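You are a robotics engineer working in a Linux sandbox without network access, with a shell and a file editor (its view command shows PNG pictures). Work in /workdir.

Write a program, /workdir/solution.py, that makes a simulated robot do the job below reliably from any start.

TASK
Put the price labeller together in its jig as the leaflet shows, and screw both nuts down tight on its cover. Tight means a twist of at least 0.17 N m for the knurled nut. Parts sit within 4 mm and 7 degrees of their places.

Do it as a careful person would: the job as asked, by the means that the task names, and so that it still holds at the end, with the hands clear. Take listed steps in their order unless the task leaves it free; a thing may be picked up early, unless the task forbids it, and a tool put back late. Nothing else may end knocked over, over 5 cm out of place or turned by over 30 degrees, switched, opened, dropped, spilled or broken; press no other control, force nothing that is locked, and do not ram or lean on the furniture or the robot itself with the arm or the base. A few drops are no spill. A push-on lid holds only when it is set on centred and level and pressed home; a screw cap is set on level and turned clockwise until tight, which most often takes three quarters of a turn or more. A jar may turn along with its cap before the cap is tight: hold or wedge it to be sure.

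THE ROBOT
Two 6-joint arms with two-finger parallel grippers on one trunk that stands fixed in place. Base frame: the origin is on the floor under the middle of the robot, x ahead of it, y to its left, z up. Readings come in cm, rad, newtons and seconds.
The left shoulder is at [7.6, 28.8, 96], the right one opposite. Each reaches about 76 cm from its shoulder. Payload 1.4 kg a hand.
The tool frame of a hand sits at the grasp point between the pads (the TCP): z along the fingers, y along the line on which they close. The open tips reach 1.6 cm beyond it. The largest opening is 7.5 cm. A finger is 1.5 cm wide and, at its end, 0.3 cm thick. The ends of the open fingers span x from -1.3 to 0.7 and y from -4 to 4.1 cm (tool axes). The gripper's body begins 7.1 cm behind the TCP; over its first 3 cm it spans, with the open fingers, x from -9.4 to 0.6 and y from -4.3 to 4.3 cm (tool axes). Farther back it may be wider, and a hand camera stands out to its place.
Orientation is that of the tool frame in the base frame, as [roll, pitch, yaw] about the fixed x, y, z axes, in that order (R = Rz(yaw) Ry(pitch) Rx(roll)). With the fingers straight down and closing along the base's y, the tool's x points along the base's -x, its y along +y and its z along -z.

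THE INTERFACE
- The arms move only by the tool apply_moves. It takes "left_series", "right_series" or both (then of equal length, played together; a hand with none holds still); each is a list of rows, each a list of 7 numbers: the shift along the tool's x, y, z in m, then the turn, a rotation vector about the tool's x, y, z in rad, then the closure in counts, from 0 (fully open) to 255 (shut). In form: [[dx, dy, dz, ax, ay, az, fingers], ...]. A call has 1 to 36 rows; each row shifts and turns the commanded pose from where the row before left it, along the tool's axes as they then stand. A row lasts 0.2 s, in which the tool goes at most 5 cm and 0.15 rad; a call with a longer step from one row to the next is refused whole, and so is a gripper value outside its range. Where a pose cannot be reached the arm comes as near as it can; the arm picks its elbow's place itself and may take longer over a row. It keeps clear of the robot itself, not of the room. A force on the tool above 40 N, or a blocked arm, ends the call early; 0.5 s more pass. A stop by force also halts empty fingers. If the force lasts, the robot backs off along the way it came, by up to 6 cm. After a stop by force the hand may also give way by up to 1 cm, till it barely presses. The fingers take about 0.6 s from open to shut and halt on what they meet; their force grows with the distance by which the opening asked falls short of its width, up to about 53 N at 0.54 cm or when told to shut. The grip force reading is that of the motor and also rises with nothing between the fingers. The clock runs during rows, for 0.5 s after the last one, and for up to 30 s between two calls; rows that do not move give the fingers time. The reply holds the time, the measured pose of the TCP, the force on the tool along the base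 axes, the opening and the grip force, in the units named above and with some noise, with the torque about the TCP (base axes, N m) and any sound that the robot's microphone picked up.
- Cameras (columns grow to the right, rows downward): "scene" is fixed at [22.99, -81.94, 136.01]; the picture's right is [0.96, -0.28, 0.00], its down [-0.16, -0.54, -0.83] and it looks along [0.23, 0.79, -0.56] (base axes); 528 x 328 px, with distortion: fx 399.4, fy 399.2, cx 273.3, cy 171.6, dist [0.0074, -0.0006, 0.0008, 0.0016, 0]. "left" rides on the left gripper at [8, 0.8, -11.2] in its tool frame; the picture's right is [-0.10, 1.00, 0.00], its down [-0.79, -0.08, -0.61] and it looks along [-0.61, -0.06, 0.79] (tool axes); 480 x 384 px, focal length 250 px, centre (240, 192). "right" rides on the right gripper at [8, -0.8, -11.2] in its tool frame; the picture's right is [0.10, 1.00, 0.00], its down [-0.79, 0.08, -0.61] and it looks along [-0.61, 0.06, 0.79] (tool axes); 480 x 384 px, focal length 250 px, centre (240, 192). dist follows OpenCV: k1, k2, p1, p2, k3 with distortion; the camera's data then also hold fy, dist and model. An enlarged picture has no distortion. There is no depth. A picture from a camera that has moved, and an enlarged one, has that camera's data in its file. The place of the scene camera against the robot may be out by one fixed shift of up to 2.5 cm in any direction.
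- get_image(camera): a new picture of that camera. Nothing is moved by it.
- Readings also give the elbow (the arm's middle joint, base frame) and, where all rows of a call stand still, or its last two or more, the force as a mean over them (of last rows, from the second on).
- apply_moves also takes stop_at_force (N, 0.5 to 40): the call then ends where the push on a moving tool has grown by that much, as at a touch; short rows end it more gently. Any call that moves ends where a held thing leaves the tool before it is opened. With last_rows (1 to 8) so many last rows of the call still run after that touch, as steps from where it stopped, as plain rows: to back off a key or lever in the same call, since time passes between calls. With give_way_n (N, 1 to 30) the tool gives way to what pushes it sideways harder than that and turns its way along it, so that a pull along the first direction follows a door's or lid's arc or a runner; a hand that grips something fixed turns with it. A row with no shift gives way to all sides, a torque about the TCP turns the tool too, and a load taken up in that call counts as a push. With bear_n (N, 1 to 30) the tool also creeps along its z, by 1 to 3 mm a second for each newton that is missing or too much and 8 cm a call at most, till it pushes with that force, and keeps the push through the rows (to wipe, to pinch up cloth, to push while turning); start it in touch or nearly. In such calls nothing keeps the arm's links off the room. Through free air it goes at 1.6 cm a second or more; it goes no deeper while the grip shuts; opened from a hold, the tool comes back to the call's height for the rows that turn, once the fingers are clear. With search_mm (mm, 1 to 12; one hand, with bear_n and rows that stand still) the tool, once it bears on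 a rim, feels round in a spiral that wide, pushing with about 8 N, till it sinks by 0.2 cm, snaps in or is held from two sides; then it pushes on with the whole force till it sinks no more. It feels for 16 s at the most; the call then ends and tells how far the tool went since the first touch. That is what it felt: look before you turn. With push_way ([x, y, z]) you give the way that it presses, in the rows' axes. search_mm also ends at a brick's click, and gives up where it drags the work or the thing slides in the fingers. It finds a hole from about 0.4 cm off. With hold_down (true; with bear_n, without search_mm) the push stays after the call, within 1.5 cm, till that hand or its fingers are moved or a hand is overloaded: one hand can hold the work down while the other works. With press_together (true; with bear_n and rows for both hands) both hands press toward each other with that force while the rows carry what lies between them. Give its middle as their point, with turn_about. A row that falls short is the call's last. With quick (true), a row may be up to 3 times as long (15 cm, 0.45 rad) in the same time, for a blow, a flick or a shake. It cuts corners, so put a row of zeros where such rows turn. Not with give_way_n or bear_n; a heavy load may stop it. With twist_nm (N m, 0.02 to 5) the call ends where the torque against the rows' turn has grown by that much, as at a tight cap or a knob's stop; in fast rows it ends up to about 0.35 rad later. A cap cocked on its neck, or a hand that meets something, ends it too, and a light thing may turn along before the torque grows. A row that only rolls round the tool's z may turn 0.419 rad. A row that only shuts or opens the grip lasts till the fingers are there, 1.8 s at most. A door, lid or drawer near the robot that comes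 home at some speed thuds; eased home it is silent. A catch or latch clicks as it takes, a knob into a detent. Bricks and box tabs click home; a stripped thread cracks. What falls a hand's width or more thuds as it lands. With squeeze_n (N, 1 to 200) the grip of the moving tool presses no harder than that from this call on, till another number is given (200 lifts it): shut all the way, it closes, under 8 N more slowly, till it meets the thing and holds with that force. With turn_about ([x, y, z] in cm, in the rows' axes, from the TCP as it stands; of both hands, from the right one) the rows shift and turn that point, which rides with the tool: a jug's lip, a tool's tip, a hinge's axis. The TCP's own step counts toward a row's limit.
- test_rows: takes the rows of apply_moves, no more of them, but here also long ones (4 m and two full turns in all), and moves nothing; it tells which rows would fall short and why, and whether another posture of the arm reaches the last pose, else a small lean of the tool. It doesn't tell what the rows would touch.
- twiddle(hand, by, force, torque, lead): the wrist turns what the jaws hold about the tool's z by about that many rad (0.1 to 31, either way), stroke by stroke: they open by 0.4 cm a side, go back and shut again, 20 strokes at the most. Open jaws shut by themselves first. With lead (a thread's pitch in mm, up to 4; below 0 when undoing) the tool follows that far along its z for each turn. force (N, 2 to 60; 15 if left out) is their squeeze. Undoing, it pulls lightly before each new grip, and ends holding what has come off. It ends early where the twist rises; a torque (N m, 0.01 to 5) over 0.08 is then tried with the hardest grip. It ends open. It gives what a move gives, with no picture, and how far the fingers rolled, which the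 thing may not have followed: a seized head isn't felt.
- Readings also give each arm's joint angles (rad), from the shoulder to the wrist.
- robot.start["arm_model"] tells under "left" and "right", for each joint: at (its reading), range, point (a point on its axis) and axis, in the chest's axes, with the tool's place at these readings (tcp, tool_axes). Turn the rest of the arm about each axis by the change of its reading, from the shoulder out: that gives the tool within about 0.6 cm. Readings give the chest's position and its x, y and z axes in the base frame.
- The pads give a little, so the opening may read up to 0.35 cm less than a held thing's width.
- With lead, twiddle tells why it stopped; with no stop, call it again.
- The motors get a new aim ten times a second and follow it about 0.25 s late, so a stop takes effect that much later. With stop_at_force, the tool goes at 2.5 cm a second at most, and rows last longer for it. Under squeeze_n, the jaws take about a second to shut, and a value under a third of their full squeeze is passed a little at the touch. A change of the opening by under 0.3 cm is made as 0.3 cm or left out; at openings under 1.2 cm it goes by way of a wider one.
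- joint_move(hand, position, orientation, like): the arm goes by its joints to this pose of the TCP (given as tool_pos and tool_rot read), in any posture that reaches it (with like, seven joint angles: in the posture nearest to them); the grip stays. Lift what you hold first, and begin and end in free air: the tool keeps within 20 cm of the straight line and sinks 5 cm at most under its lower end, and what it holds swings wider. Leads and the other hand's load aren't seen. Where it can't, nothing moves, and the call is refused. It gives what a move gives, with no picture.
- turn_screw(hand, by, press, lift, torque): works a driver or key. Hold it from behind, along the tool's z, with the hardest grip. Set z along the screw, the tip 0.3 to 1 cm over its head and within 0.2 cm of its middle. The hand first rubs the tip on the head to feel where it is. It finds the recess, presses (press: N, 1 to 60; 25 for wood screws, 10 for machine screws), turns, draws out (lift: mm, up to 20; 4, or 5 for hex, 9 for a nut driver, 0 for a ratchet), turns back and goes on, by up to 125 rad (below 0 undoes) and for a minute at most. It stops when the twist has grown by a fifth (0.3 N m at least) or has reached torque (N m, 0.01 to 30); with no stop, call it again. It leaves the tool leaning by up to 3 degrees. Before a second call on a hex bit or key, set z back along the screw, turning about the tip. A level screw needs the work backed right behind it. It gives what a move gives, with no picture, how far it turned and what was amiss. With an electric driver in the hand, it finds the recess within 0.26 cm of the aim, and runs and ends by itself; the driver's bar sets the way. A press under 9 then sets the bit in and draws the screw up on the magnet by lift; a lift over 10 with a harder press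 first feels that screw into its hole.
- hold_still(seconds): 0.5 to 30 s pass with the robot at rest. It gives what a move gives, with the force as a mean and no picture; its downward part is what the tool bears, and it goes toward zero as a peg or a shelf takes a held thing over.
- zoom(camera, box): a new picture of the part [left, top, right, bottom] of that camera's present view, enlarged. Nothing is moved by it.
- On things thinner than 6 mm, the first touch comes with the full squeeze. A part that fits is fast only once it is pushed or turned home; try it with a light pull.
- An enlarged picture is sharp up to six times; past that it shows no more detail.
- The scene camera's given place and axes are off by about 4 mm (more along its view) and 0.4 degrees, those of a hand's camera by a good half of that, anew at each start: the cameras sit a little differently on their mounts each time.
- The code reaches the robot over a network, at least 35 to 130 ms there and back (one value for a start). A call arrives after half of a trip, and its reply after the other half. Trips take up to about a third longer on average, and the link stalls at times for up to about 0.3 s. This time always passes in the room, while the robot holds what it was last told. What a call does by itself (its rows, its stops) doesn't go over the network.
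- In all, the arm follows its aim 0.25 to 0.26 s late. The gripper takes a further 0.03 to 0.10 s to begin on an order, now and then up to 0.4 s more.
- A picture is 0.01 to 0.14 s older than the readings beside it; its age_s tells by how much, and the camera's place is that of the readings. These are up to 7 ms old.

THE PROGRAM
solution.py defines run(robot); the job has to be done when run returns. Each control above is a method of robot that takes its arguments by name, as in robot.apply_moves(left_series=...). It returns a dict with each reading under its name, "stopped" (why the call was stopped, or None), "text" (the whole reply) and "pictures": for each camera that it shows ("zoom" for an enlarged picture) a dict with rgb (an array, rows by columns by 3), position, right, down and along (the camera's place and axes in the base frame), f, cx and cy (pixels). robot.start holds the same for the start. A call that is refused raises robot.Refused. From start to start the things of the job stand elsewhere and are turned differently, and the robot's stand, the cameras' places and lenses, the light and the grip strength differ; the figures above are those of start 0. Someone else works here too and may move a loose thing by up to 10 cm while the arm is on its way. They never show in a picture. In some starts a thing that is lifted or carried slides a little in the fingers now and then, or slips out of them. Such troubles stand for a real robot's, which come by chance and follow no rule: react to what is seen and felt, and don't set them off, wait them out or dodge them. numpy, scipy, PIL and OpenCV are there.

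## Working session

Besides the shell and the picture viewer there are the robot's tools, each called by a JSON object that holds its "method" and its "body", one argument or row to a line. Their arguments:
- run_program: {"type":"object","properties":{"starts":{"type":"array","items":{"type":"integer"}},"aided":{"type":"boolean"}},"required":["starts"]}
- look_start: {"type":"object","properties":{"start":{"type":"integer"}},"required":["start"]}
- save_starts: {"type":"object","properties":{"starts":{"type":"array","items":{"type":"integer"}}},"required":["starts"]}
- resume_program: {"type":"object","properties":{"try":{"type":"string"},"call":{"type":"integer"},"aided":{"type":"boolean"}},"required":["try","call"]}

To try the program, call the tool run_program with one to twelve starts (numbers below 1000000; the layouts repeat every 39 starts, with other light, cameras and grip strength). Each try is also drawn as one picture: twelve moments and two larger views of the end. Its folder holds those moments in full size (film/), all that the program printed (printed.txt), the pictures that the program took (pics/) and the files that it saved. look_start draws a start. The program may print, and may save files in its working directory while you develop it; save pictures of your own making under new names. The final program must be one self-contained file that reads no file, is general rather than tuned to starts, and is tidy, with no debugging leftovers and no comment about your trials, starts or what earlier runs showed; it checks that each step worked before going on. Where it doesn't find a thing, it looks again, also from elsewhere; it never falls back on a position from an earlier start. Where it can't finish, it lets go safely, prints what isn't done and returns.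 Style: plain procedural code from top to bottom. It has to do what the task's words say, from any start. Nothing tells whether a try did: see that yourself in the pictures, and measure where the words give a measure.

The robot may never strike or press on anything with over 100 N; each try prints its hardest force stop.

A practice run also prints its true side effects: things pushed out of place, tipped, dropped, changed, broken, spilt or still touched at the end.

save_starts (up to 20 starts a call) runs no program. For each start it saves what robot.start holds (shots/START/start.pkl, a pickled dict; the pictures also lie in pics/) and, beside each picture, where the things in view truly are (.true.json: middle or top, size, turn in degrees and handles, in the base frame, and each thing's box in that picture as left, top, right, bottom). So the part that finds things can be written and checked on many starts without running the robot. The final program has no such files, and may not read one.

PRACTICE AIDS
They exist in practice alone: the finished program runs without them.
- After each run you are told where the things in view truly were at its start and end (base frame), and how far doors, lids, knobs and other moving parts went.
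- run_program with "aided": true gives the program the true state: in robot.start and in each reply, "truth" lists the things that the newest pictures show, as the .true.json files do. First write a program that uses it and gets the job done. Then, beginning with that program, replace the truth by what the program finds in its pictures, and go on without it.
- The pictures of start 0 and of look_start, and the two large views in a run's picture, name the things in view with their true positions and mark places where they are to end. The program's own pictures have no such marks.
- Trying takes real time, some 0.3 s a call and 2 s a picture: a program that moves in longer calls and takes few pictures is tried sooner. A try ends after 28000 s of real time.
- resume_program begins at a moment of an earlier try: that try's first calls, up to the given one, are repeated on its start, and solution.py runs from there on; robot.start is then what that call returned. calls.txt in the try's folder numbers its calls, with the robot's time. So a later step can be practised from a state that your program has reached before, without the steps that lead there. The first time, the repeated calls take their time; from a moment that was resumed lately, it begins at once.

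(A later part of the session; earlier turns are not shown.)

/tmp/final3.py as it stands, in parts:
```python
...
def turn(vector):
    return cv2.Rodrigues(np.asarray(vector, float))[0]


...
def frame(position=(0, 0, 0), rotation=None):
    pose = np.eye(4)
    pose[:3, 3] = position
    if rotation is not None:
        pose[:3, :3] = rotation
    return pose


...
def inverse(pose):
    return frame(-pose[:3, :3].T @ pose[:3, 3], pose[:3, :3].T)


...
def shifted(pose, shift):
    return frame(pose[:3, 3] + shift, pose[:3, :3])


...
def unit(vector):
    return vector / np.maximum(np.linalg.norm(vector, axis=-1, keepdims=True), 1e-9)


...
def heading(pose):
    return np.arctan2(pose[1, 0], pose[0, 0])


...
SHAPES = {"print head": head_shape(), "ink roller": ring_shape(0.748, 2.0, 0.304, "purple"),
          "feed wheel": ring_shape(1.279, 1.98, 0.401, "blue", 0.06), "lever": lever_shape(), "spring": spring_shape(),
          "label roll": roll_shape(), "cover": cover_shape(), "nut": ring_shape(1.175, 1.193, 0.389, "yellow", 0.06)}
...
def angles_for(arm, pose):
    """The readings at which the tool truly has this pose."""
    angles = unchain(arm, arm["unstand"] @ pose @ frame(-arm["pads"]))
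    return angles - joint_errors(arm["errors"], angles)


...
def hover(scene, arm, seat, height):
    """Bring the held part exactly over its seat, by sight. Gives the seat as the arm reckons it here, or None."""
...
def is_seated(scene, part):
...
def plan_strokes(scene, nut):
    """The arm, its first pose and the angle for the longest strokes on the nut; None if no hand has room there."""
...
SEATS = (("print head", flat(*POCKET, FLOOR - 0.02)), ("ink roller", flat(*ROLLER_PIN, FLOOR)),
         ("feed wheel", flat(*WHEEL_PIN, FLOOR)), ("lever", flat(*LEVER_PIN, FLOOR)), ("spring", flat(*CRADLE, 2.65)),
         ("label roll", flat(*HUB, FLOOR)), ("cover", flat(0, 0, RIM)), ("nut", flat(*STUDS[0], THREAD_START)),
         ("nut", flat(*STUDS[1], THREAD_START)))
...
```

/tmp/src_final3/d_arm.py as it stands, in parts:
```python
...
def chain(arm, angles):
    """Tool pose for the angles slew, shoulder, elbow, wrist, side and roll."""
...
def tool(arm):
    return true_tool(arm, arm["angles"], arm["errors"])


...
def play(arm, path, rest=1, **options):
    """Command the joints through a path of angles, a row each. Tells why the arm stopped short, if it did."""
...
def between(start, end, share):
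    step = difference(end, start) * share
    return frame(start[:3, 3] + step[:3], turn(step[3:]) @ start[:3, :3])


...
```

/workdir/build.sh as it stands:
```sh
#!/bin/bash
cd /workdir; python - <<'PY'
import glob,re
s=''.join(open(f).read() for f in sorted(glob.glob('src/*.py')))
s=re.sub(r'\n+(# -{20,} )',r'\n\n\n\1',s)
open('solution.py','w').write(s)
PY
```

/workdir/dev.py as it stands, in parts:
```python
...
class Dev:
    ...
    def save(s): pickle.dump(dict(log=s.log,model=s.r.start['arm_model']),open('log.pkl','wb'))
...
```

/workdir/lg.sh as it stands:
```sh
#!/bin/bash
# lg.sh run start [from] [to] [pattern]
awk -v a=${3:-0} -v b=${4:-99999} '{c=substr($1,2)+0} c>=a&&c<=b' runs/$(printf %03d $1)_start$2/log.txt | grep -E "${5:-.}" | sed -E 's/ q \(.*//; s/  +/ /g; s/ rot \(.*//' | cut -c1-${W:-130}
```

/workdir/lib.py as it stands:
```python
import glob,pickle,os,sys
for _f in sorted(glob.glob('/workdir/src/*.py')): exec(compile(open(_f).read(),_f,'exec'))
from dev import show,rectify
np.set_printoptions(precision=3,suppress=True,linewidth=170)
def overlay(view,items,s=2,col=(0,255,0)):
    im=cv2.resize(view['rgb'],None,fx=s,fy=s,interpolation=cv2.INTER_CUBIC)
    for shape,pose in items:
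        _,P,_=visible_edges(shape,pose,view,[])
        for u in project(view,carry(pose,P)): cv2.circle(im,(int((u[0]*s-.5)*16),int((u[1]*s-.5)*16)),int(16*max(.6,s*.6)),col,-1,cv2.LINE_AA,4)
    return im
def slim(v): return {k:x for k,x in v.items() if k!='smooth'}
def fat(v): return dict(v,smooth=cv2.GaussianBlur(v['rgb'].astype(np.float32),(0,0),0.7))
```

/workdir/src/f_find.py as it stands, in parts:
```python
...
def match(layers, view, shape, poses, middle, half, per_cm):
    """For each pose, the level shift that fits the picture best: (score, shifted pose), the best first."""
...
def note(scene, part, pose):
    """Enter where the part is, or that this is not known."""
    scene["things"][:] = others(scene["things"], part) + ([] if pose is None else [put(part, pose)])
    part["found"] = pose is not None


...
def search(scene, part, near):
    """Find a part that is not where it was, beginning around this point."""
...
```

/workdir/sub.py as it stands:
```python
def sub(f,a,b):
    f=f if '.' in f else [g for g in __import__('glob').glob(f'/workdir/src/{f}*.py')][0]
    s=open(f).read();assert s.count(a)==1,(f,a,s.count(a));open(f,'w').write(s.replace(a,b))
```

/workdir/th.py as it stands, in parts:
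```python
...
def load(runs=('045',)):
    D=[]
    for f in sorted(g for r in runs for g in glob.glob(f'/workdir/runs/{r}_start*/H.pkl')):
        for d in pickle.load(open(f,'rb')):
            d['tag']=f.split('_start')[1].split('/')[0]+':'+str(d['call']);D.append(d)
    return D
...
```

View /tmp/a.png

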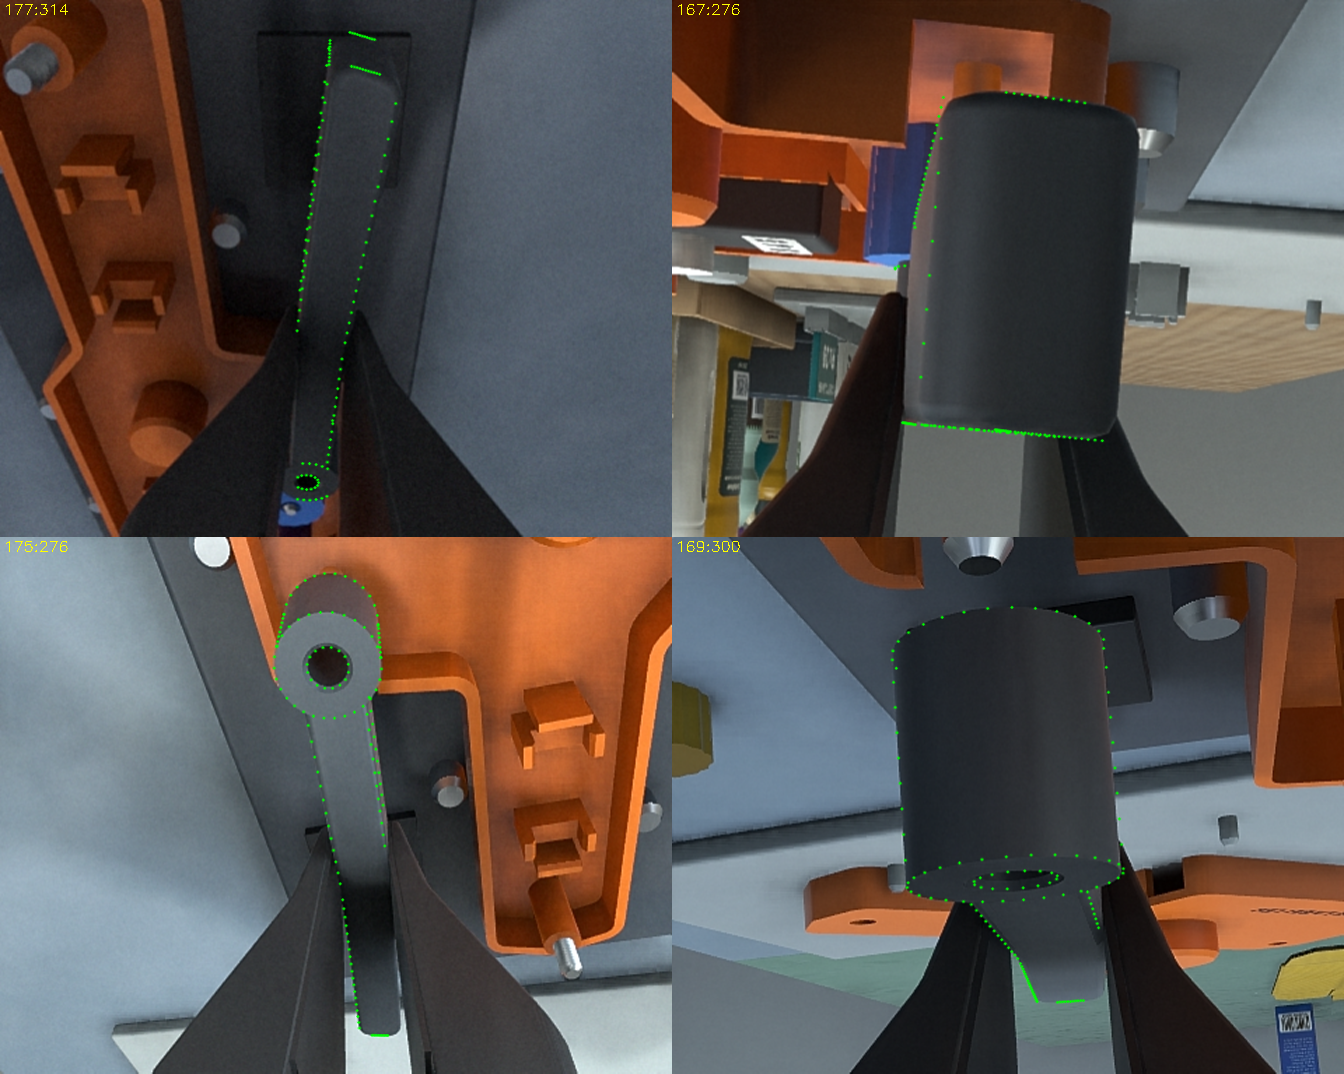

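```bash
cd /workdir; cat > t74.py <<'E'
import glob,re,numpy as np
R=[]
for d in sorted(glob.glob('runs/04[0-9]_*')+glob.glob('runs/05[0-9]_*')):
    try: L=open(d+'/log.txt').read().split('\n')
    except: continue
    last=None
    for l in L:
        m=re.match(r'\[(\d+)\] PLAN (\w+) (\w+) cost ([\d.]+) pitch (-?\d+) open',l)
        if m: kind,arm,pitch=m[2],m[3],int(m[5]);q=re.findall(r'\(([-\d.,]+)\)',l)[-1];q=np.array(eval(q))
        m=re.search(r'move z[\d.]+ \((.*?)\)',l)
        if m: last=np.array(eval(m[1]))
        m=re.search(r'feel \((.*?)\)',l)
        if m:
            f=np.array(eval(m[1]));s=q[0];rad=np.array([np.cos(s),np.sin(s)]);tan=np.array([-rad[1],rad[0]])
            R.append((kind,pitch,last[2],f[2],last[:2]@rad,last[:2]@tan,f[:2]@rad,f[:2]@tan));last=f
for k in ('head','roller','wheel','lever','spring','roll','cover','nut'):
    A=np.array([r[1:] for r in R if r[0]==k])
    if not len(A): continue
    st=A[A[:,2]>A[:,1]-2];ok=A[A[:,2]<=A[:,1]-2]
    print(k,len(A),'stuck',len(st),np.round(st.mean(0),1) if len(st) else '','sd',np.round(st.std(0)[-2:],1) if len(st) else '','| sank',len(ok),np.round(ok.mean(0),1) if len(ok) else '')
for r in R:
    if r[0] in('lever','head','cover'): print(r[0],np.round(r[1:],1))
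E
python t74.py
```

```text
head 9 stuck 8 [33.2  9.5  9.8  3.7  0.6  5.3 -0.7] sd [0.9 1.5] | sank 1 [42.   7.8  3.8 -0.4 -0.6 -0.4 -0.9]
roller 5 stuck 1 [28.   7.2  7.5  0.6 -0.8  4.7 -1.2] sd [0. 0.] | sank 4 [22.8  6.6  2.5  0.6  0.6  0.9 -0.3]
wheel 3 stuck 1 [21.   5.4  5.7  0.4 -0.2  2.4 -0.3] sd [0. 0.] | sank 2 [49.   8.2  2.2  1.3 -0.2  0.8 -0.7]
lever 38 stuck 25 [35.9  8.4  8.2  2.2  0.7  3.7  0.4] sd [3.6 1.8] | sank 13 [42.1  8.2  5.2  3.6  1.8  7.4  0.8]
spring 46 stuck 38 [18.5  2.3  3.   0.6 -0.2  1.5 -0.3] sd [0.6 0.8] | sank 8 [13.5  7.2  2.5  0.2  0.1  1.   0.1]
roll 5 stuck 1 [21.   3.6  2.4  0.4  0.6 -0.3  0.9] sd [0. 0.] | sank 4 [35.5  5.4  1.3  0.3 -0.  -0.2 -0.3]
cover 11 stuck 7 [24.   5.   5.5  0.5 -0.1  1.2 -0.4] sd [0.9 1.2] | sank 4 [14.   5.   2.   0.4  0.6  0.7 -0.1]
nut 56 stuck 47 [23.4  6.4  6.3  1.3  0.2  2.2 -0.2] sd [1.6 0.9] | sank 9 [31.9  6.6  4.   0.9  0.  -0.  -0.2]
cover [28.   5.4  5.8  0.  -2.6  1.9 -3.2]
lever [42.   7.6  4.7  4.9  3.2  8.9  0.5]
head [28.   9.6  9.8  3.1  0.1  5.3 -1.8]
head [28.   9.7  9.4  3.  -0.2  5.  -2.9]
head [42.  10.  10.4  4.4  0.7  6.9  0.6]
head [42.   7.8  3.8 -0.4 -0.6 -0.4 -0.9]
lever [ 7.   8.9  9.2  1.3  0.7  4.7 -0.2]
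lever [35.   3.7  3.9  0.1  0.2  0.6  0. ]
lever [ 7.   8.9  8.7 -0.2 -1.1 -0.3 -2.2]
lever [ 7.   6.7  6.6 -0.4 -1.2 -0.6 -3.2]
cover [28.   4.3  5.4  0.9  0.6  0.8 -0.8]
head [35.   9.5  9.9  3.9  1.1  5.   0.4]
lever [49.   6.6  6.3  4.1  3.   4.8  1.2]
cover [28.   4.5  4.9  1.2 -0.2  0.8  0.2]
cover [28.   4.4  9.3  0.6 -0.6  3.   0.4]
cover [21.   5.2  1.9  0.9  0.7  0.7 -0.4]
lever [35.  16.4 14.3  3.8  1.1  9.8  4. ]
lever [41.   7.1  4.7  3.8  3.8  8.4  0.6]
lever [41.   7.6  5.   3.4  3.  10.   0.7]
lever [41.   7.   5.2  3.5  4.2  9.4  1. ]
lever [41.   7.5  7.2  3.6  2.5  3.9  4.6]
cover [ 0.   4.9  4.2 -0.3  2.4  1.1  0.4]
cover [ 7.   4.7  2.5  0.2  0.5  0.6 -0.2]
head [42.   9.1  9.4  3.6  0.2  6.1  0.8]
lever [5.  8.4 8.7 1.1 0.6 4.7 1.1]
lever [ 5.   9.5  3.2 -0.2  0.2 -0.5 -0.1]
lever [ 5.   8.3  7.5  0.2 -1.2 -0.1 -1. ]
lever [ 5.   8.7  8.7  0.6 -0.   3.4  0.8]
lever [ 5.   8.9  9.2 -0.4 -0.6  4.5  0.9]
cover [28.   5.4  5.  -0.3 -0.5 -0.1  0.3]
head [35.   9.6  9.8  4.4  1.1  3.8  0.3]
lever [43.   7.1  7.8  1.2 -0.4  1.8 -1.1]
lever [43.   3.8  2.9  0.  -0.2  0.1 -1.1]
cover [7.  4.6 0.4 0.2 0.7 0.8 1. ]
lever [49.   7.7  7.5  2.2  1.2  8.   0.7]
lever [49.   8.2  8.2  2.6  2.1  3.3  2.8]
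lever [49.   8.   5.   4.7  1.7  8.8  0.6]
lever [49.   8.   5.7  3.7  2.1  8.9 -0.7]
lever [55.   8.1  7.7  5.4  1.7  4.3  1.4]
lever [55.   7.9  7.7  5.4  1.6  5.   2. ]
lever [55.   7.7  7.3  4.7  1.1  5.1  2.2]
lever [55.   7.6  4.8  4.5  2.   8.3 -1.4]
lever [55.  15.5 15.9  8.4  3.  12.1  3.1]
lever [55.  15.2 14.1 10.1  2.6 12.1  2.8]
lever [55.  13.5 13.5 -1.5 -1.1 -0.3 -1.9]
lever [55.   9.   9.  -1.6 -1.4 -1.4 -1.5]
head [28.   9.3  9.7  4.8  1.5  6.   0.4]
lever [46.   4.3  0.9  0.   0.4 -0.5 -0.1]
lever [35.   7.8  8.5  1.8 -0.9  5.3 -1.1]
lever [35.   7.7  6.9  0.7  0.2  0.9 -0.3]
lever [51.   6.7  7.   1.2  0.4  1.4 -0. ]
cover [21.   5.5  3.1  0.4  0.7  0.9 -0.8]
lever [46.   7.6  5.   4.5  2.1  8.5  1.1]
lever [46.   7.3  4.4  4.5  1.6  8.6  1.6]
lever [46.   7.8  5.2  4.4  1.2  8.6  1.8]
lever [46.   7.2  4.6  4.7  1.3  8.8  1.9]
head [28.   9.6 10.   2.6  0.1  4.6 -3. ]
cover [28.   5.8  4.1  1.6  0.5  0.7 -0.1]
```

```bash
cd /workdir; W=200 ./lg.sh 52 172 335 385 ; grep -E "SURVEY" runs/052_start172/log.txt; sed -n 360,372p runs/052_start172/calls.txt
```

```text
[355] identify spring 0.83 (14.1,25.3,0.5) y167 T1
[355] SEARCH spring True
[355] PLAN spring left cost 2.8 pitch 28 open 2.4 seat
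[358] approach (-0.5,-0.8,-0.2)
[359] sight spring 0.98 (1.8,-0.6,-2.1) deg(0.7,-0.1,-0.4)
[360] approach (-0.8,-0.7,-1.9)
[361] approach (-0.6,0.4,6.0)
[362] approach (0.5,-0.6,5.8)
[363] approach (3.4,-1.2,0.0)
[364] approach (3.1,-1.5,-1.4)
[365] approach (3.5,-0.9,-0.3)
[366] approach (2.4,-0.6,1.7)
[366] TAKE FAILED spring w 2.38/1.20
[366] pick spring False w 2.38/1.20
[367] move z9.3 (8.9,-1.3,2.0) F (-10.5,2.0,-0.6) w2.41
[368] STOPPED apply_moves stopped in row 3 (left hand): the force on the tool passed its limit at 40 N (the readings are from after the stop); the commanded pose is now the measured one
[373] identify spring 0.74 (13.6,25.3,0.6) y167 T2
[373] LOCATED spring True [('(15.3,24.4,0.6)', 0)]
[373] PLAN spring left cost 2.1 pitch 17 open 5.2 via (-12.0,6.0,0.7) y140 T23
[376] approach (-1.3,-0.8,-1.1)
[377] sight spring 0.52 (2.7,-0.9,-2.1) deg(-0.1,0.0,0.7)
[378] approach (0.6,0.1,1.3)
[379] approach (0.4,-0.2,0.7)
[381] move z9.3 (-1.0,0.2,-0.9) F (-0.8,-0.2,-0.6) w3.93
[381] pick spring True w 3.93/4.00
[382] sight spring 1.00 (-2.0,0.1,-1.0) deg(0.0,0.0,0.2)
[384] approach (-1.8,1.5,-0.9)
[385] move z2.0 (-0.9,0.4,0.1) F (-0.4,-0.1,-0.8) w3.93
[177] SURVEY ['spring unfound']
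360 700.3 s apply_moves
361 702.1 s apply_moves
362 704.0 s apply_moves
363 705.8 s apply_moves
364 707.6 s apply_moves
365 709.5 s apply_moves
366 711.3 s apply_moves
367 713.8 s apply_moves
368 715.4 s apply_moves
369 716.3 s joint_move
370 718.1 s apply_moves
371 718.2 s zoom
372 721.7 s apply_moves
```

```bash
cd /workdir; W=200 ./lg.sh 51 156 314 400 | grep -v "approach" | head -60
```

```text
[314] jig 0.86 n1060 (-0.1,-0.8,-0.4) mrad(0.2,-0.5,4.5)
[314] identify feed wheel 0.99 (-2.6,5.3,2.6) y-132 T0
[314] LOCATED wheel True [('(-2.9,4.7,2.7)', 0)]
[314] DONE wheel (-0.4,-0.2,-0.1) t=575
[314] SNAP 3
[314] PLAN lever right cost 0.3 pitch 5 open 2.3 seat
[319] sight lever 0.57 (2.6,0.4,-0.1) deg(0.4,0.2,1.1)
[324] move z9.3 (-0.7,0.7,-2.1) F (0.5,-0.5,-1.0) w1.23
[324] pick lever True w 1.23/1.10
[325] sight lever 0.68 (0.8,-0.3,1.0) deg(-0.6,-0.8,-0.2)
[328] sight lever 0.81 (0.2,-0.5,-0.1) deg(-0.1,-0.2,-0.4)
[329] jig 0.91 n677 (-0.1,-0.5,-0.6) mrad(-0.5,-0.3,3.7)
[329] off (-1.9,1.3,29.7)
[331] sight lever 0.84 (0.3,-0.3,-0.7) deg(-0.3,0.6,0.3)
[332] jig 0.88 n670 (0.3,-0.8,-0.2) mrad(-0.5,0.0,3.4)
[332] off (-0.1,0.2,25.2)
[334] move z5.2 (0.8,1.0,8.4) F (1.2,1.0,4.7) w1.23
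[335] feel (3.9,2.8,8.7)
[336] move z7.1 (1.3,0.6,2.7) F (-1.5,-0.7,-0.8) w1.23
[337] jig 0.93 n682 (-0.3,0.2,-0.3) mrad(-0.2,-2.1,2.9)
[338] move z7.2 (-0.3,-1.4,-1.4) F (6.2,2.4,-0.7) w1.23
[340] sight lever 0.77 (-0.1,-0.2,-2.3) deg(-0.4,-2.6,0.5)
[341] jig 0.94 n669 (-0.0,-1.3,-0.5) mrad(-0.5,-1.8,1.3)
[341] off (2.4,0.3,36.5)
[343] sight lever 0.73 (0.6,0.0,0.6) deg(-0.2,2.9,-0.1)
[344] jig 0.92 n638 (0.1,-0.8,-0.5) mrad(-0.9,-2.2,2.1)
[344] off (-0.2,-3.4,23.1)
[346] sight lever 0.77 (0.5,0.0,0.1) deg(-0.0,0.0,0.0)
[347] jig 0.93 n661 (0.3,-1.9,-0.6) mrad(-0.9,-2.6,0.1)
[347] off (-0.6,-0.1,25.5)
[349] move z5.0 (-0.3,0.1,9.5) F (2.3,1.4,4.0) w1.23
[350] feel (-0.4,-0.3,3.2)
[351] move z3.4 (0.6,-1.0,8.3) F (1.5,1.5,4.4) w1.23
[352] feel (0.3,-1.0,7.5)
[353] move z5.1 (-0.2,0.8,1.8) F (1.8,-0.4,-0.7) w1.23
[354] jig 0.92 n619 (0.3,0.8,-0.0) mrad(-0.4,0.4,0.8)
[355] move z7.0 (-0.8,0.1,-0.2) F (-1.1,-0.8,-1.1) w1.23
[357] sight lever 0.72 (-0.4,-0.0,0.2) deg(-0.1,0.3,0.1)
[358] jig 0.93 n679 (0.4,0.2,-0.8) mrad(-0.6,0.1,-0.4)
[358] off (-1.6,-0.5,31.2)
[360] sight lever 0.85 (-0.4,0.0,0.5) deg(0.1,-0.4,-0.0)
[361] jig 0.95 n661 (0.0,0.8,-0.8) mrad(-0.9,0.3,-0.8)
[361] off (1.2,1.7,27.2)
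[363] move z5.1 (0.6,0.2,8.7) F (1.1,2.4,3.5) w1.23
[364] feel (2.8,2.1,8.7)
[365] move z7.0 (0.5,-0.0,1.7) F (0.3,-0.1,-1.8) w1.23
[366] jig 0.93 n677 (0.3,0.1,-0.2) mrad(-0.8,0.1,-0.6)
[367] move z7.1 (0.9,-0.5,2.2) F (-2.4,-1.7,0.2) w1.23
[369] sight lever 0.75 (0.6,0.0,-0.4) deg(0.0,-1.1,-0.0)
[370] jig 0.93 n672 (1.0,-0.3,-0.4) mrad(-0.8,-0.9,-1.9)
[370] off (-3.4,-1.0,29.7)
[372] sight lever 0.84 (-0.7,-0.0,0.4) deg(0.1,0.2,-0.0)
[373] jig 0.92 n665 (0.2,1.0,-0.5) mrad(-2.2,0.0,1.0)
[373] off (1.4,-1.9,26.6)
[375] sight lever 0.75 (0.6,0.0,-0.3) deg(-0.0,-0.2,0.0)
[376] jig 0.92 n670 (0.3,0.7,-0.5) mrad(-2.2,0.1,0.7)
[376] off (0.1,-1.0,27.2)
[378] move z5.1 (-0.1,-0.7,8.9) F (1.7,0.3,3.8) w1.23
[379] feel (3.8,2.6,9.2)
[380] move z7.0 (-0.8,1.5,-0.8) F (-0.2,-0.8,-1.5) w1.23
```

```bash
cd /workdir; export OMP_NUM_THREADS=1 OPENBLAS_NUM_THREADS=1; ls runs/052_start172/film; python - <<'E'
import pickle,numpy as np
from lib import *
V=pickle.load(open('runs/052_start172/V.pkl','rb'))
sc=pickle.load(open('runs/052_start172/scene_4.pkl','rb'))
print('jig',sc['jig'][:3,3],'leaflet',sc['leaflet']['pose'][:3,3],np.degrees(heading(sc['leaflet']['pose'])))
for e in V:
    if 352<e['call']<378:
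        print(e['call'],e['hand'],np.round(e['tool'][:3,3],1),np.round(e['tool'][:3,0],2),np.round(e['tool'][:3,2],2),np.round(angles_for(sc['arms'][0],e['tool']),2))
for t in [e for e in V if e['call']==359][0]['truth']: print(t['name'],t.get('centre'),t.get('size'),t.get('yaw'))
E
python vv.py -s 0.95 52:172:353,355,359,371,373,377
```

```text
00_0s.png
01_53s.png
02_104s.png
03_173s.png
04_286s.png
05_457s.png
06_700s.png
07_895s.png
08_1114s.png
09_1373s.png
10_1694s.png
11_1990s.png
jig [44.635  1.544 74.   ] leaflet [63.574  0.796 73.989] -6.944287397094593
353 left [57.4 26.8 84.8] [-0.62  0.73 -0.28] [ 0.18 -0.21 -0.96] [-0.06  1.02  0.79  1.06 -0.24 -0.83]
355 left [56.8 26.2 84.4] [-0.81 -0.48 -0.34] [ 0.29  0.18 -0.94] [-0.09  0.9   1.04  0.85  0.16  0.56]
359 left [58.4 26.5 77.5] [-0.19 -0.86 -0.47] [ 0.1   0.46 -0.88] [-0.14  1.21  0.72  1.1   0.44  1.44]
371 left [58.8 26.2 84.4] [-0.47 -0.82 -0.32] [ 0.18  0.26 -0.95] [-0.09  1.12  0.62  1.17  0.24  1.07]
373 left [58.1 26.9 83.4] [-0.94  0.24 -0.26] [ 0.25 -0.06 -0.97] [-0.06  1.06  0.77  0.98 -0.09 -0.23]
377 left [57.9 26.9 77.6] [-0.94  0.21 -0.28] [ 0.27 -0.06 -0.96] [-0.06  1.06  1.01  0.72 -0.09 -0.2 ]
label roll [70.6, 39.6, 75.1] [5.6, 5.6, 2.2] 115.0
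feed wheel [43.4, 6.2, 76.7] [2.6, 2.5, 2.0] 10.0
ink roller [43.4, 10.2, 76.7] [1.5, 1.5, 2.0] -169.0
print head [47.3, 8.6, 76.8] [2.4, 3.6, 2.2] -90.0
return spring [59.8, 26.0, 74.6] [4.0, 1.2, 1.2] -103.0
squeeze lever [42.4, -3.9, 76.7] [12.0, 2.5, 2.0] -90.0
labeller cover [41.9, -32.5, 76.1] [23.9, 10.0, 2.6] 6.0
knurled nut [40.3, -22.4, 75.4] [2.4, 2.3, 1.2] -107.0
knurled nut [30.2, -3.5, 74.6] [2.4, 2.3, 1.2] -80.0
labeller parts board [43.5, 31.0, 75.2] [20.0, 30.0, 2.4] -90.0
labeller case [46.2, 1.0, 77.3] [23.9, 10.0, 4.0] -90.0
labeller jig [46.0, 1.0, 75.2] [28.0, 14.0, 2.4] -90.0
small toilet cleaner bottle [61.6, 55.1, 82.9] [6.2, 4.0, 17.0] 78.0
labeller leaflet [74.3, -1.1, 87.3] [42.0, 19.3, 26.5] -97.0
small bathroom cleaner bottle [69.4, 55.2, 82.9] [6.0, 3.8, 17.0] -84.0
cover board [41.6, -29.2, 74.8] [20.0, 30.0, 1.6] -84.0
```

View /workdir/runs/052_start172/film.png

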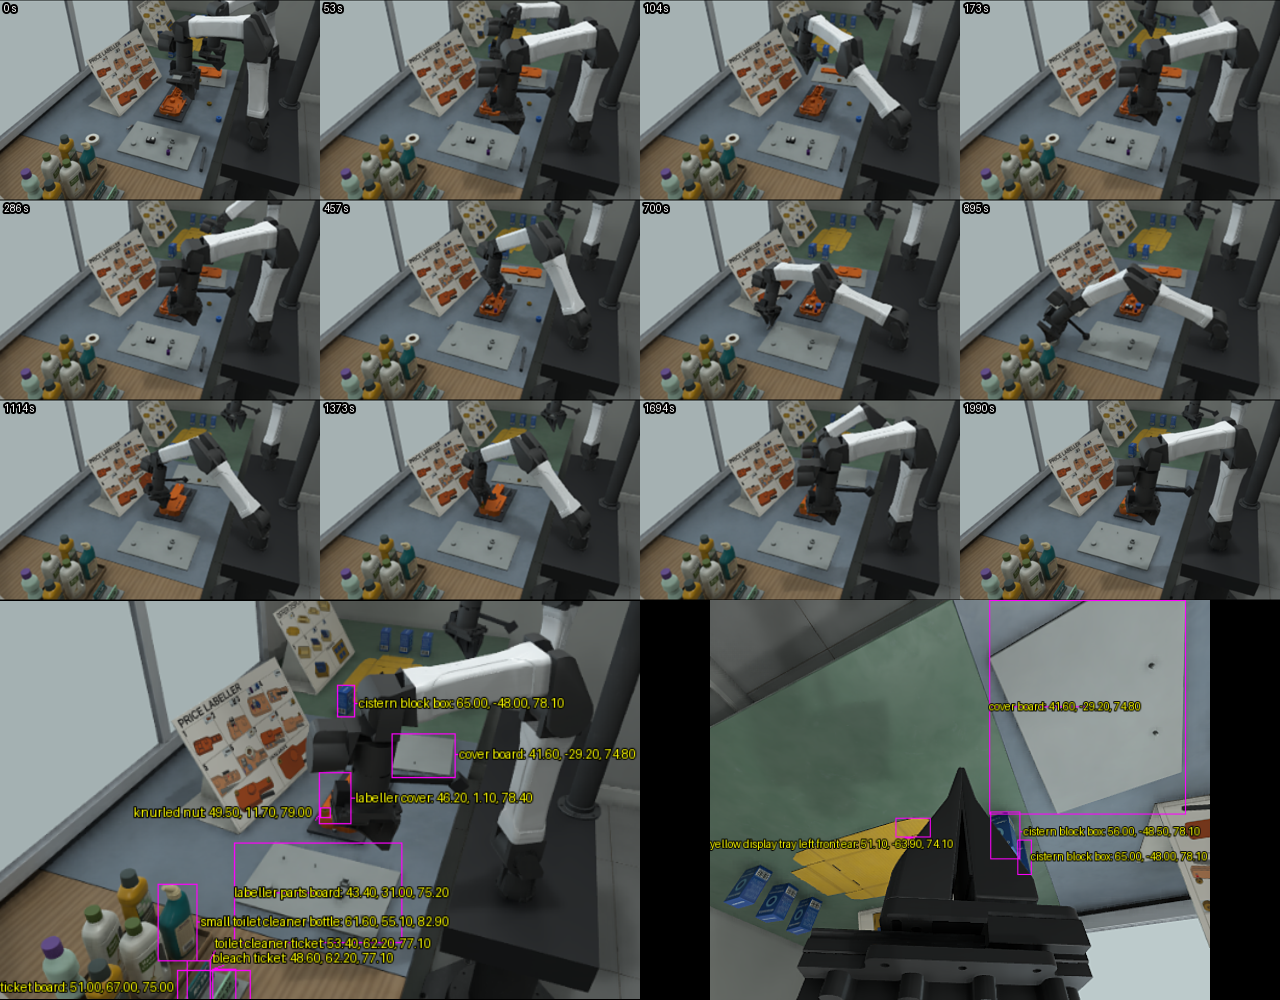

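```bash
cd /workdir; awk '{c=substr($1,2)+0} c>=355&&c<=369' runs/052_start172/log.txt | cut -c1-200; grep -n "def hand_shape" -B3 -A32 src/b_shapes.py; grep -n "LEAFLET" -A8 src/b_shapes.py | head -40; python -c "
from PIL import Image
a=Image.open('runs/052_start172/film/06_700s.png');print(a.size);w,h=a.size
a.crop((int(w*.25),int(h*.1),int(w*.75),int(h*.85))).resize((int(w*1.5),int(h*2.25)),Image.LANCZOS).save('/tmp/b.png')"
```

```text
[355]   identify spring 0.83 (14.1,25.3,0.5) y167 T1
[355]   SEARCH spring True
[355] PLAN spring left cost 2.8 pitch 28 open 2.4 seat q (-0.1,1.2,0.7,1.1,0.4,1.4) (-0.6,1.0,1.2,0.6,-0.4,-0.9)
[358]     approach (-0.5,-0.8,-0.2) rot (-2.1,1.0,-0.7)
[359]    sight spring 0.98 (1.8,-0.6,-2.1) deg(0.7,-0.1,-0.4)
[360]     approach (-0.8,-0.7,-1.9) rot (2.9,4.9,2.7)
[361]     approach (-0.6,0.4,6.0) rot (6.3,-1.3,-0.2)
[362]     approach (0.5,-0.6,5.8) rot (4.8,-7.3,-2.3)
[363]     approach (3.4,-1.2,0.0) rot (-2.0,-13.8,-1.8)
[364]     approach (3.1,-1.5,-1.4) rot (-0.4,-12.5,-0.1)
[365]     approach (3.5,-0.9,-0.3) rot (-3.7,-13.6,3.2)
[366]     approach (2.4,-0.6,1.7) rot (-1.7,-9.5,3.3)
[366]   TAKE FAILED spring w 2.38/1.20
[366]   pick spring False w 2.38/1.20
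[367]     move z9.3 (8.9,-1.3,2.0) F (-10.5,2.0,-0.6) w2.41
[368] STOPPED apply_moves stopped in row 3 (left hand): the force on the tool passed its limit at 40 N (the readings are from after the stop); the commanded pose is now the measured one
175-
176-
177-@functools.lru_cache(maxsize=None)
178:def hand_shape(opening):
179-    shape = new_shape()
180-    for side in (-1, 1):
181-        sections = np.array(finger_corners(side, opening))
182-        for near, far, step in zip(sections, sections[1:], (0.3, 1, 1.5)):
183-            shape["solids"].append(hull(np.vstack([near, far])))
184-            for start, end in zip(near, far):
185-                add_line(shape, start, end, step, 0)
186-        add_line(shape, sections[0, 0], sections[0, 2], 0.25, 0)
187-    bodies = ([(x, y, z) for x in (-9.6, 0.8) for y in (-4.4, 4.4) for z in (-6.5, -10)],
188-              [(x, y, z) for x, y in disc(-4.4, 0, 3.6, 8) for z in (-10, -20)],
189-              [(x, y, z) for x, z in ((8.7, -10.65), (10.3, -12), (9, -13.8), (7.1, -12.3)) for y in (-2.3, 2.3)])
190-    shape["points"] = np.vstack([shape["points"], *bodies])
191-    shape["solids"] += [hull(body) for body in bodies]
192-    return shape
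193-
194-
195-def fingertips_shape(opening):
196-    """The edges of the fingers that the hand's own camera sees."""
197-    shape = new_shape()
198-    for side in (-1, 1):
199-        tip, inner, outer = ([(0.7, side * (opening / 2 + y), z) for y, z in edge] for edge in (
200-            ((0.03, 1.56), (0.2, 1.58)), ((0, 1.35), (0, -1.2)), ((0.24, 1.35), (0.65, -1.15), (1.38, -2.95))))
201-        for start, end, step in ((*tip, 0.02), (*inner, 0.2), (*outer[:2], 0.12), (*outer[1:], 0.12)):
202-            add_line(shape, start, end, step, 0.02)
203-    return shape
204-
205-
206-CASE, LEAFLET = case_shape(), leaflet_shape()
207-BOARDS = parts_board_shape(), board_shape([(-5, 6.3, 0.25), (5, 6.3, 0.25)])
208-SHAPES = {"print head": head_shape(), "ink roller": ring_shape(0.748, 2.0, 0.304, "purple"),
209-          "feed wheel": ring_shape(1.279, 1.98, 0.401, "blue", 0.06), "lever": lever_shape(), "spring": spring_shape(),
210-          "label roll": roll_shape(), "cover": cover_shape(), "nut": ring_shape(1.175, 1.193, 0.389, "yellow", 0.06)}
206:CASE, LEAFLET = case_shape(), leaflet_shape()
207-BOARDS = parts_board_shape(), board_shape([(-5, 6.3, 0.25), (5, 6.3, 0.25)])
208-SHAPES = {"print head": head_shape(), "ink roller": ring_shape(0.748, 2.0, 0.304, "purple"),
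209-          "feed wheel": ring_shape(1.279, 1.98, 0.401, "blue", 0.06), "lever": lever_shape(), "spring": spring_shape(),
210-          "label roll": roll_shape(), "cover": cover_shape(), "nut": ring_shape(1.175, 1.193, 0.389, "yellow", 0.06)}
211-ROUND = ("ink roller", "feed wheel", "label roll", "nut")
(640, 400)
```

View /tmp/b.png

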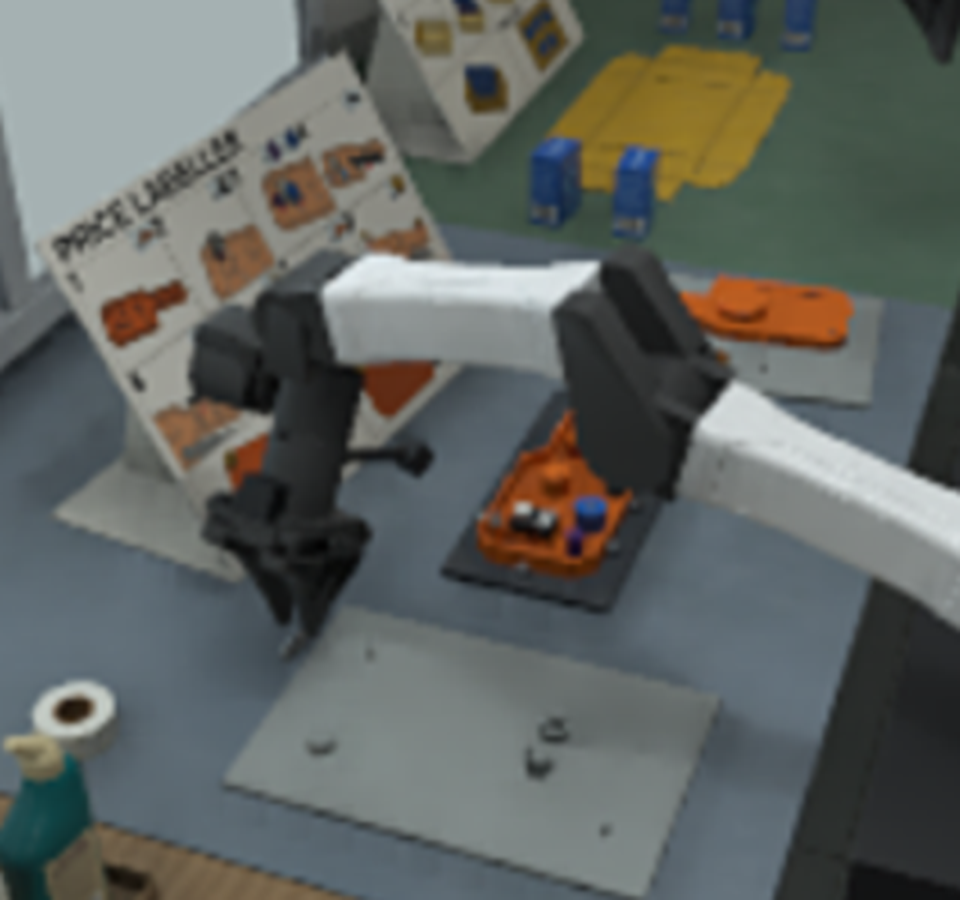

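```bash
cd /workdir; export OMP_NUM_THREADS=1 OPENBLAS_NUM_THREADS=1; python - <<'E'
from sub import sub
sub('d_arm','''            step = inverse(pose) @ between(start, end, share)
            pose = pose @ step
''','''            back, pose = inverse(pose), between(start, end, share)
            step = back @ pose
''')
sub('d_arm','''        arm["command"] = np.array(angles)
    rows +=''','''        pose, arm["command"] = end, np.array(angles)
    rows +=''')
sub('h_do','''    offsets = radius[:, None] * np.c_[np.cos(19 * share), np.sin(19 * share), 0 * share]
    return play(arm, [angles_for(arm, shifted(pose, offset * reach)) + arm["trail"] for offset in offsets])
''','''    offsets = reach * radius[:, None] * np.c_[np.cos(19 * share), np.sin(19 * share), 0 * share]
    # Pushed up, the soft arm also gives way outward, by nearly half as much.
    slew, pushed = arm["angles"][0], max(0.0, tool(arm)[2, 3] - pose[2, 3])
    offsets[:-2] -= 0.45 * pushed * np.array([np.cos(slew), np.sin(slew), 0])
    return play(arm, [angles_for(arm, shifted(pose, offset)) + arm["trail"] for offset in offsets])
''')
sub('h_do','''    for _ in range(4):
        goal = hover(scene, arm, seat, entry + 0.45)
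        if goal is None:
''','''    # Seen along its length, the lever seems nearer to the camera than it is, by an amount that varies.
    for nearer in (0.1, 0.27, 0.42, -0.08) if kind == "lever" else (0, 0, 0, 0):
        goal = hover(scene, arm, shifted(seat, nearer * unit(tool(arm)[:3, 0] * (1, 1, 0))), entry + 0.45)
        if goal is None:
''')
sub('h_do','''    part["done"] = is_seated(scene, part)
    return part["done"]
''','''    part["done"] = is_seated(scene, part)
    # The studs set the cover's place more exactly than it can be seen.
    if part["done"] and part["kind"] == "cover":
        note(scene, part, scene["jig"] @ part["seat"])
    return part["done"]
''')
E
grep -n "def play" -A22 src/d_arm.py; cat > t75.py <<'E'
from lib import *
import pickle
sc=pickle.load(open('runs/052_start166/scene_3.pkl','rb'));arm=sc['arms'][1]
class R:
    def __init__(s): s.pose=chain(arm,arm['command']);s.n=0
    def apply_moves(s,right_series,**k):
        for row in right_series:
            assert np.linalg.norm(row[:3])<=.05 and np.linalg.norm(row[3:6])<=.15
            s.pose=s.pose@frame(np.array(row[:3])*100,turn(row[3:6]));s.n+=1
        return {'right_tool_pos':s.pose[:3,3],'right_tool_rot':Rotation.from_matrix(s.pose[:3,:3]).as_euler('xyz'),'right_width':1,'right_contact_force':[0,0,0],'right_wrist_torque':[0,0,0],'stopped':None}
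arm['robot']=r=R();a=arm['command'].copy()
print(play(arm,[a+0.3*np.sin(k/9+np.arange(6)) for k in range(150)]),r.n,np.abs(r.pose-chain(arm,arm['command'])).max())
sc=pickle.load(open('runs/052_start174/scene_8.pkl','rb'))
for p,(k,seat) in zip(sc['parts'],SEATS): p['shape']=SHAPES[k]
nut=sc['parts'][7];print(plan_strokes(sc,nut) is None)
note(sc,sc['parts'][6],sc['jig']@sc['parts'][6]['seat']);w=plan_strokes(sc,nut);print(w[0]['name'],w[2])
E
python t75.py; cat dev_full.py
```

```text
140:def play(arm, path, rest=1, **options):
141-    """Command the joints through a path of angles, a row each. Tells why the arm stopped short, if it did."""
142-    rows, pose, stopped = [], chain(arm, arm["command"]), None
143-    for angles in path:
144-        start, end = pose, chain(arm, angles)
145-        count = 1 + int(np.max(np.linalg.norm(difference(end, start).reshape(2, 3), axis=1) / (4.9, 0.147)))
146-        for share in np.arange(1, count + 1) / count:
147-            back, pose = inverse(pose), between(start, end, share)
148-            step = back @ pose
149-            rows.append([*map(float, step[:3, 3] / 100), *map(float, turn_vector(step[:3, :3])), arm["closure"]])
150-        pose, arm["command"] = end, np.array(angles)
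151-    rows += [[0.0] * 6 + [arm["closure"]]] * rest
152-    while rows and not stopped:
153-        reply = arm["robot"].apply_moves(**{arm["name"] + "_series": rows[:36]}, **options)
154-        take_readings(arm, reply)
155-        rows, stopped = rows[36:], reply["stopped"]
156-    if not stopped and np.linalg.norm((pose - chain(arm, arm["angles"]))[:3, 3]) > 4:
157-        stopped = "out of reach"
158-    if stopped:
159-        arm.update(command=arm["angles"].copy(), goal=tool(arm), in_step=False)
160-    return stopped
161-
162-
None 155 2.842170943040401e-14
True
right 2.4000000000000004
import sys; sys.path.insert(0,'/workdir')
from harness import *
def run(robot): go(robot,lib.run)
```

```bash
cd /workdir; ./build.sh; cp solution.py /tmp/final4.py; rm -rf /tmp/src_final4; cp -r src /tmp/src_final4; cp dev_full.py solution.py
```

```text
(no output)
```

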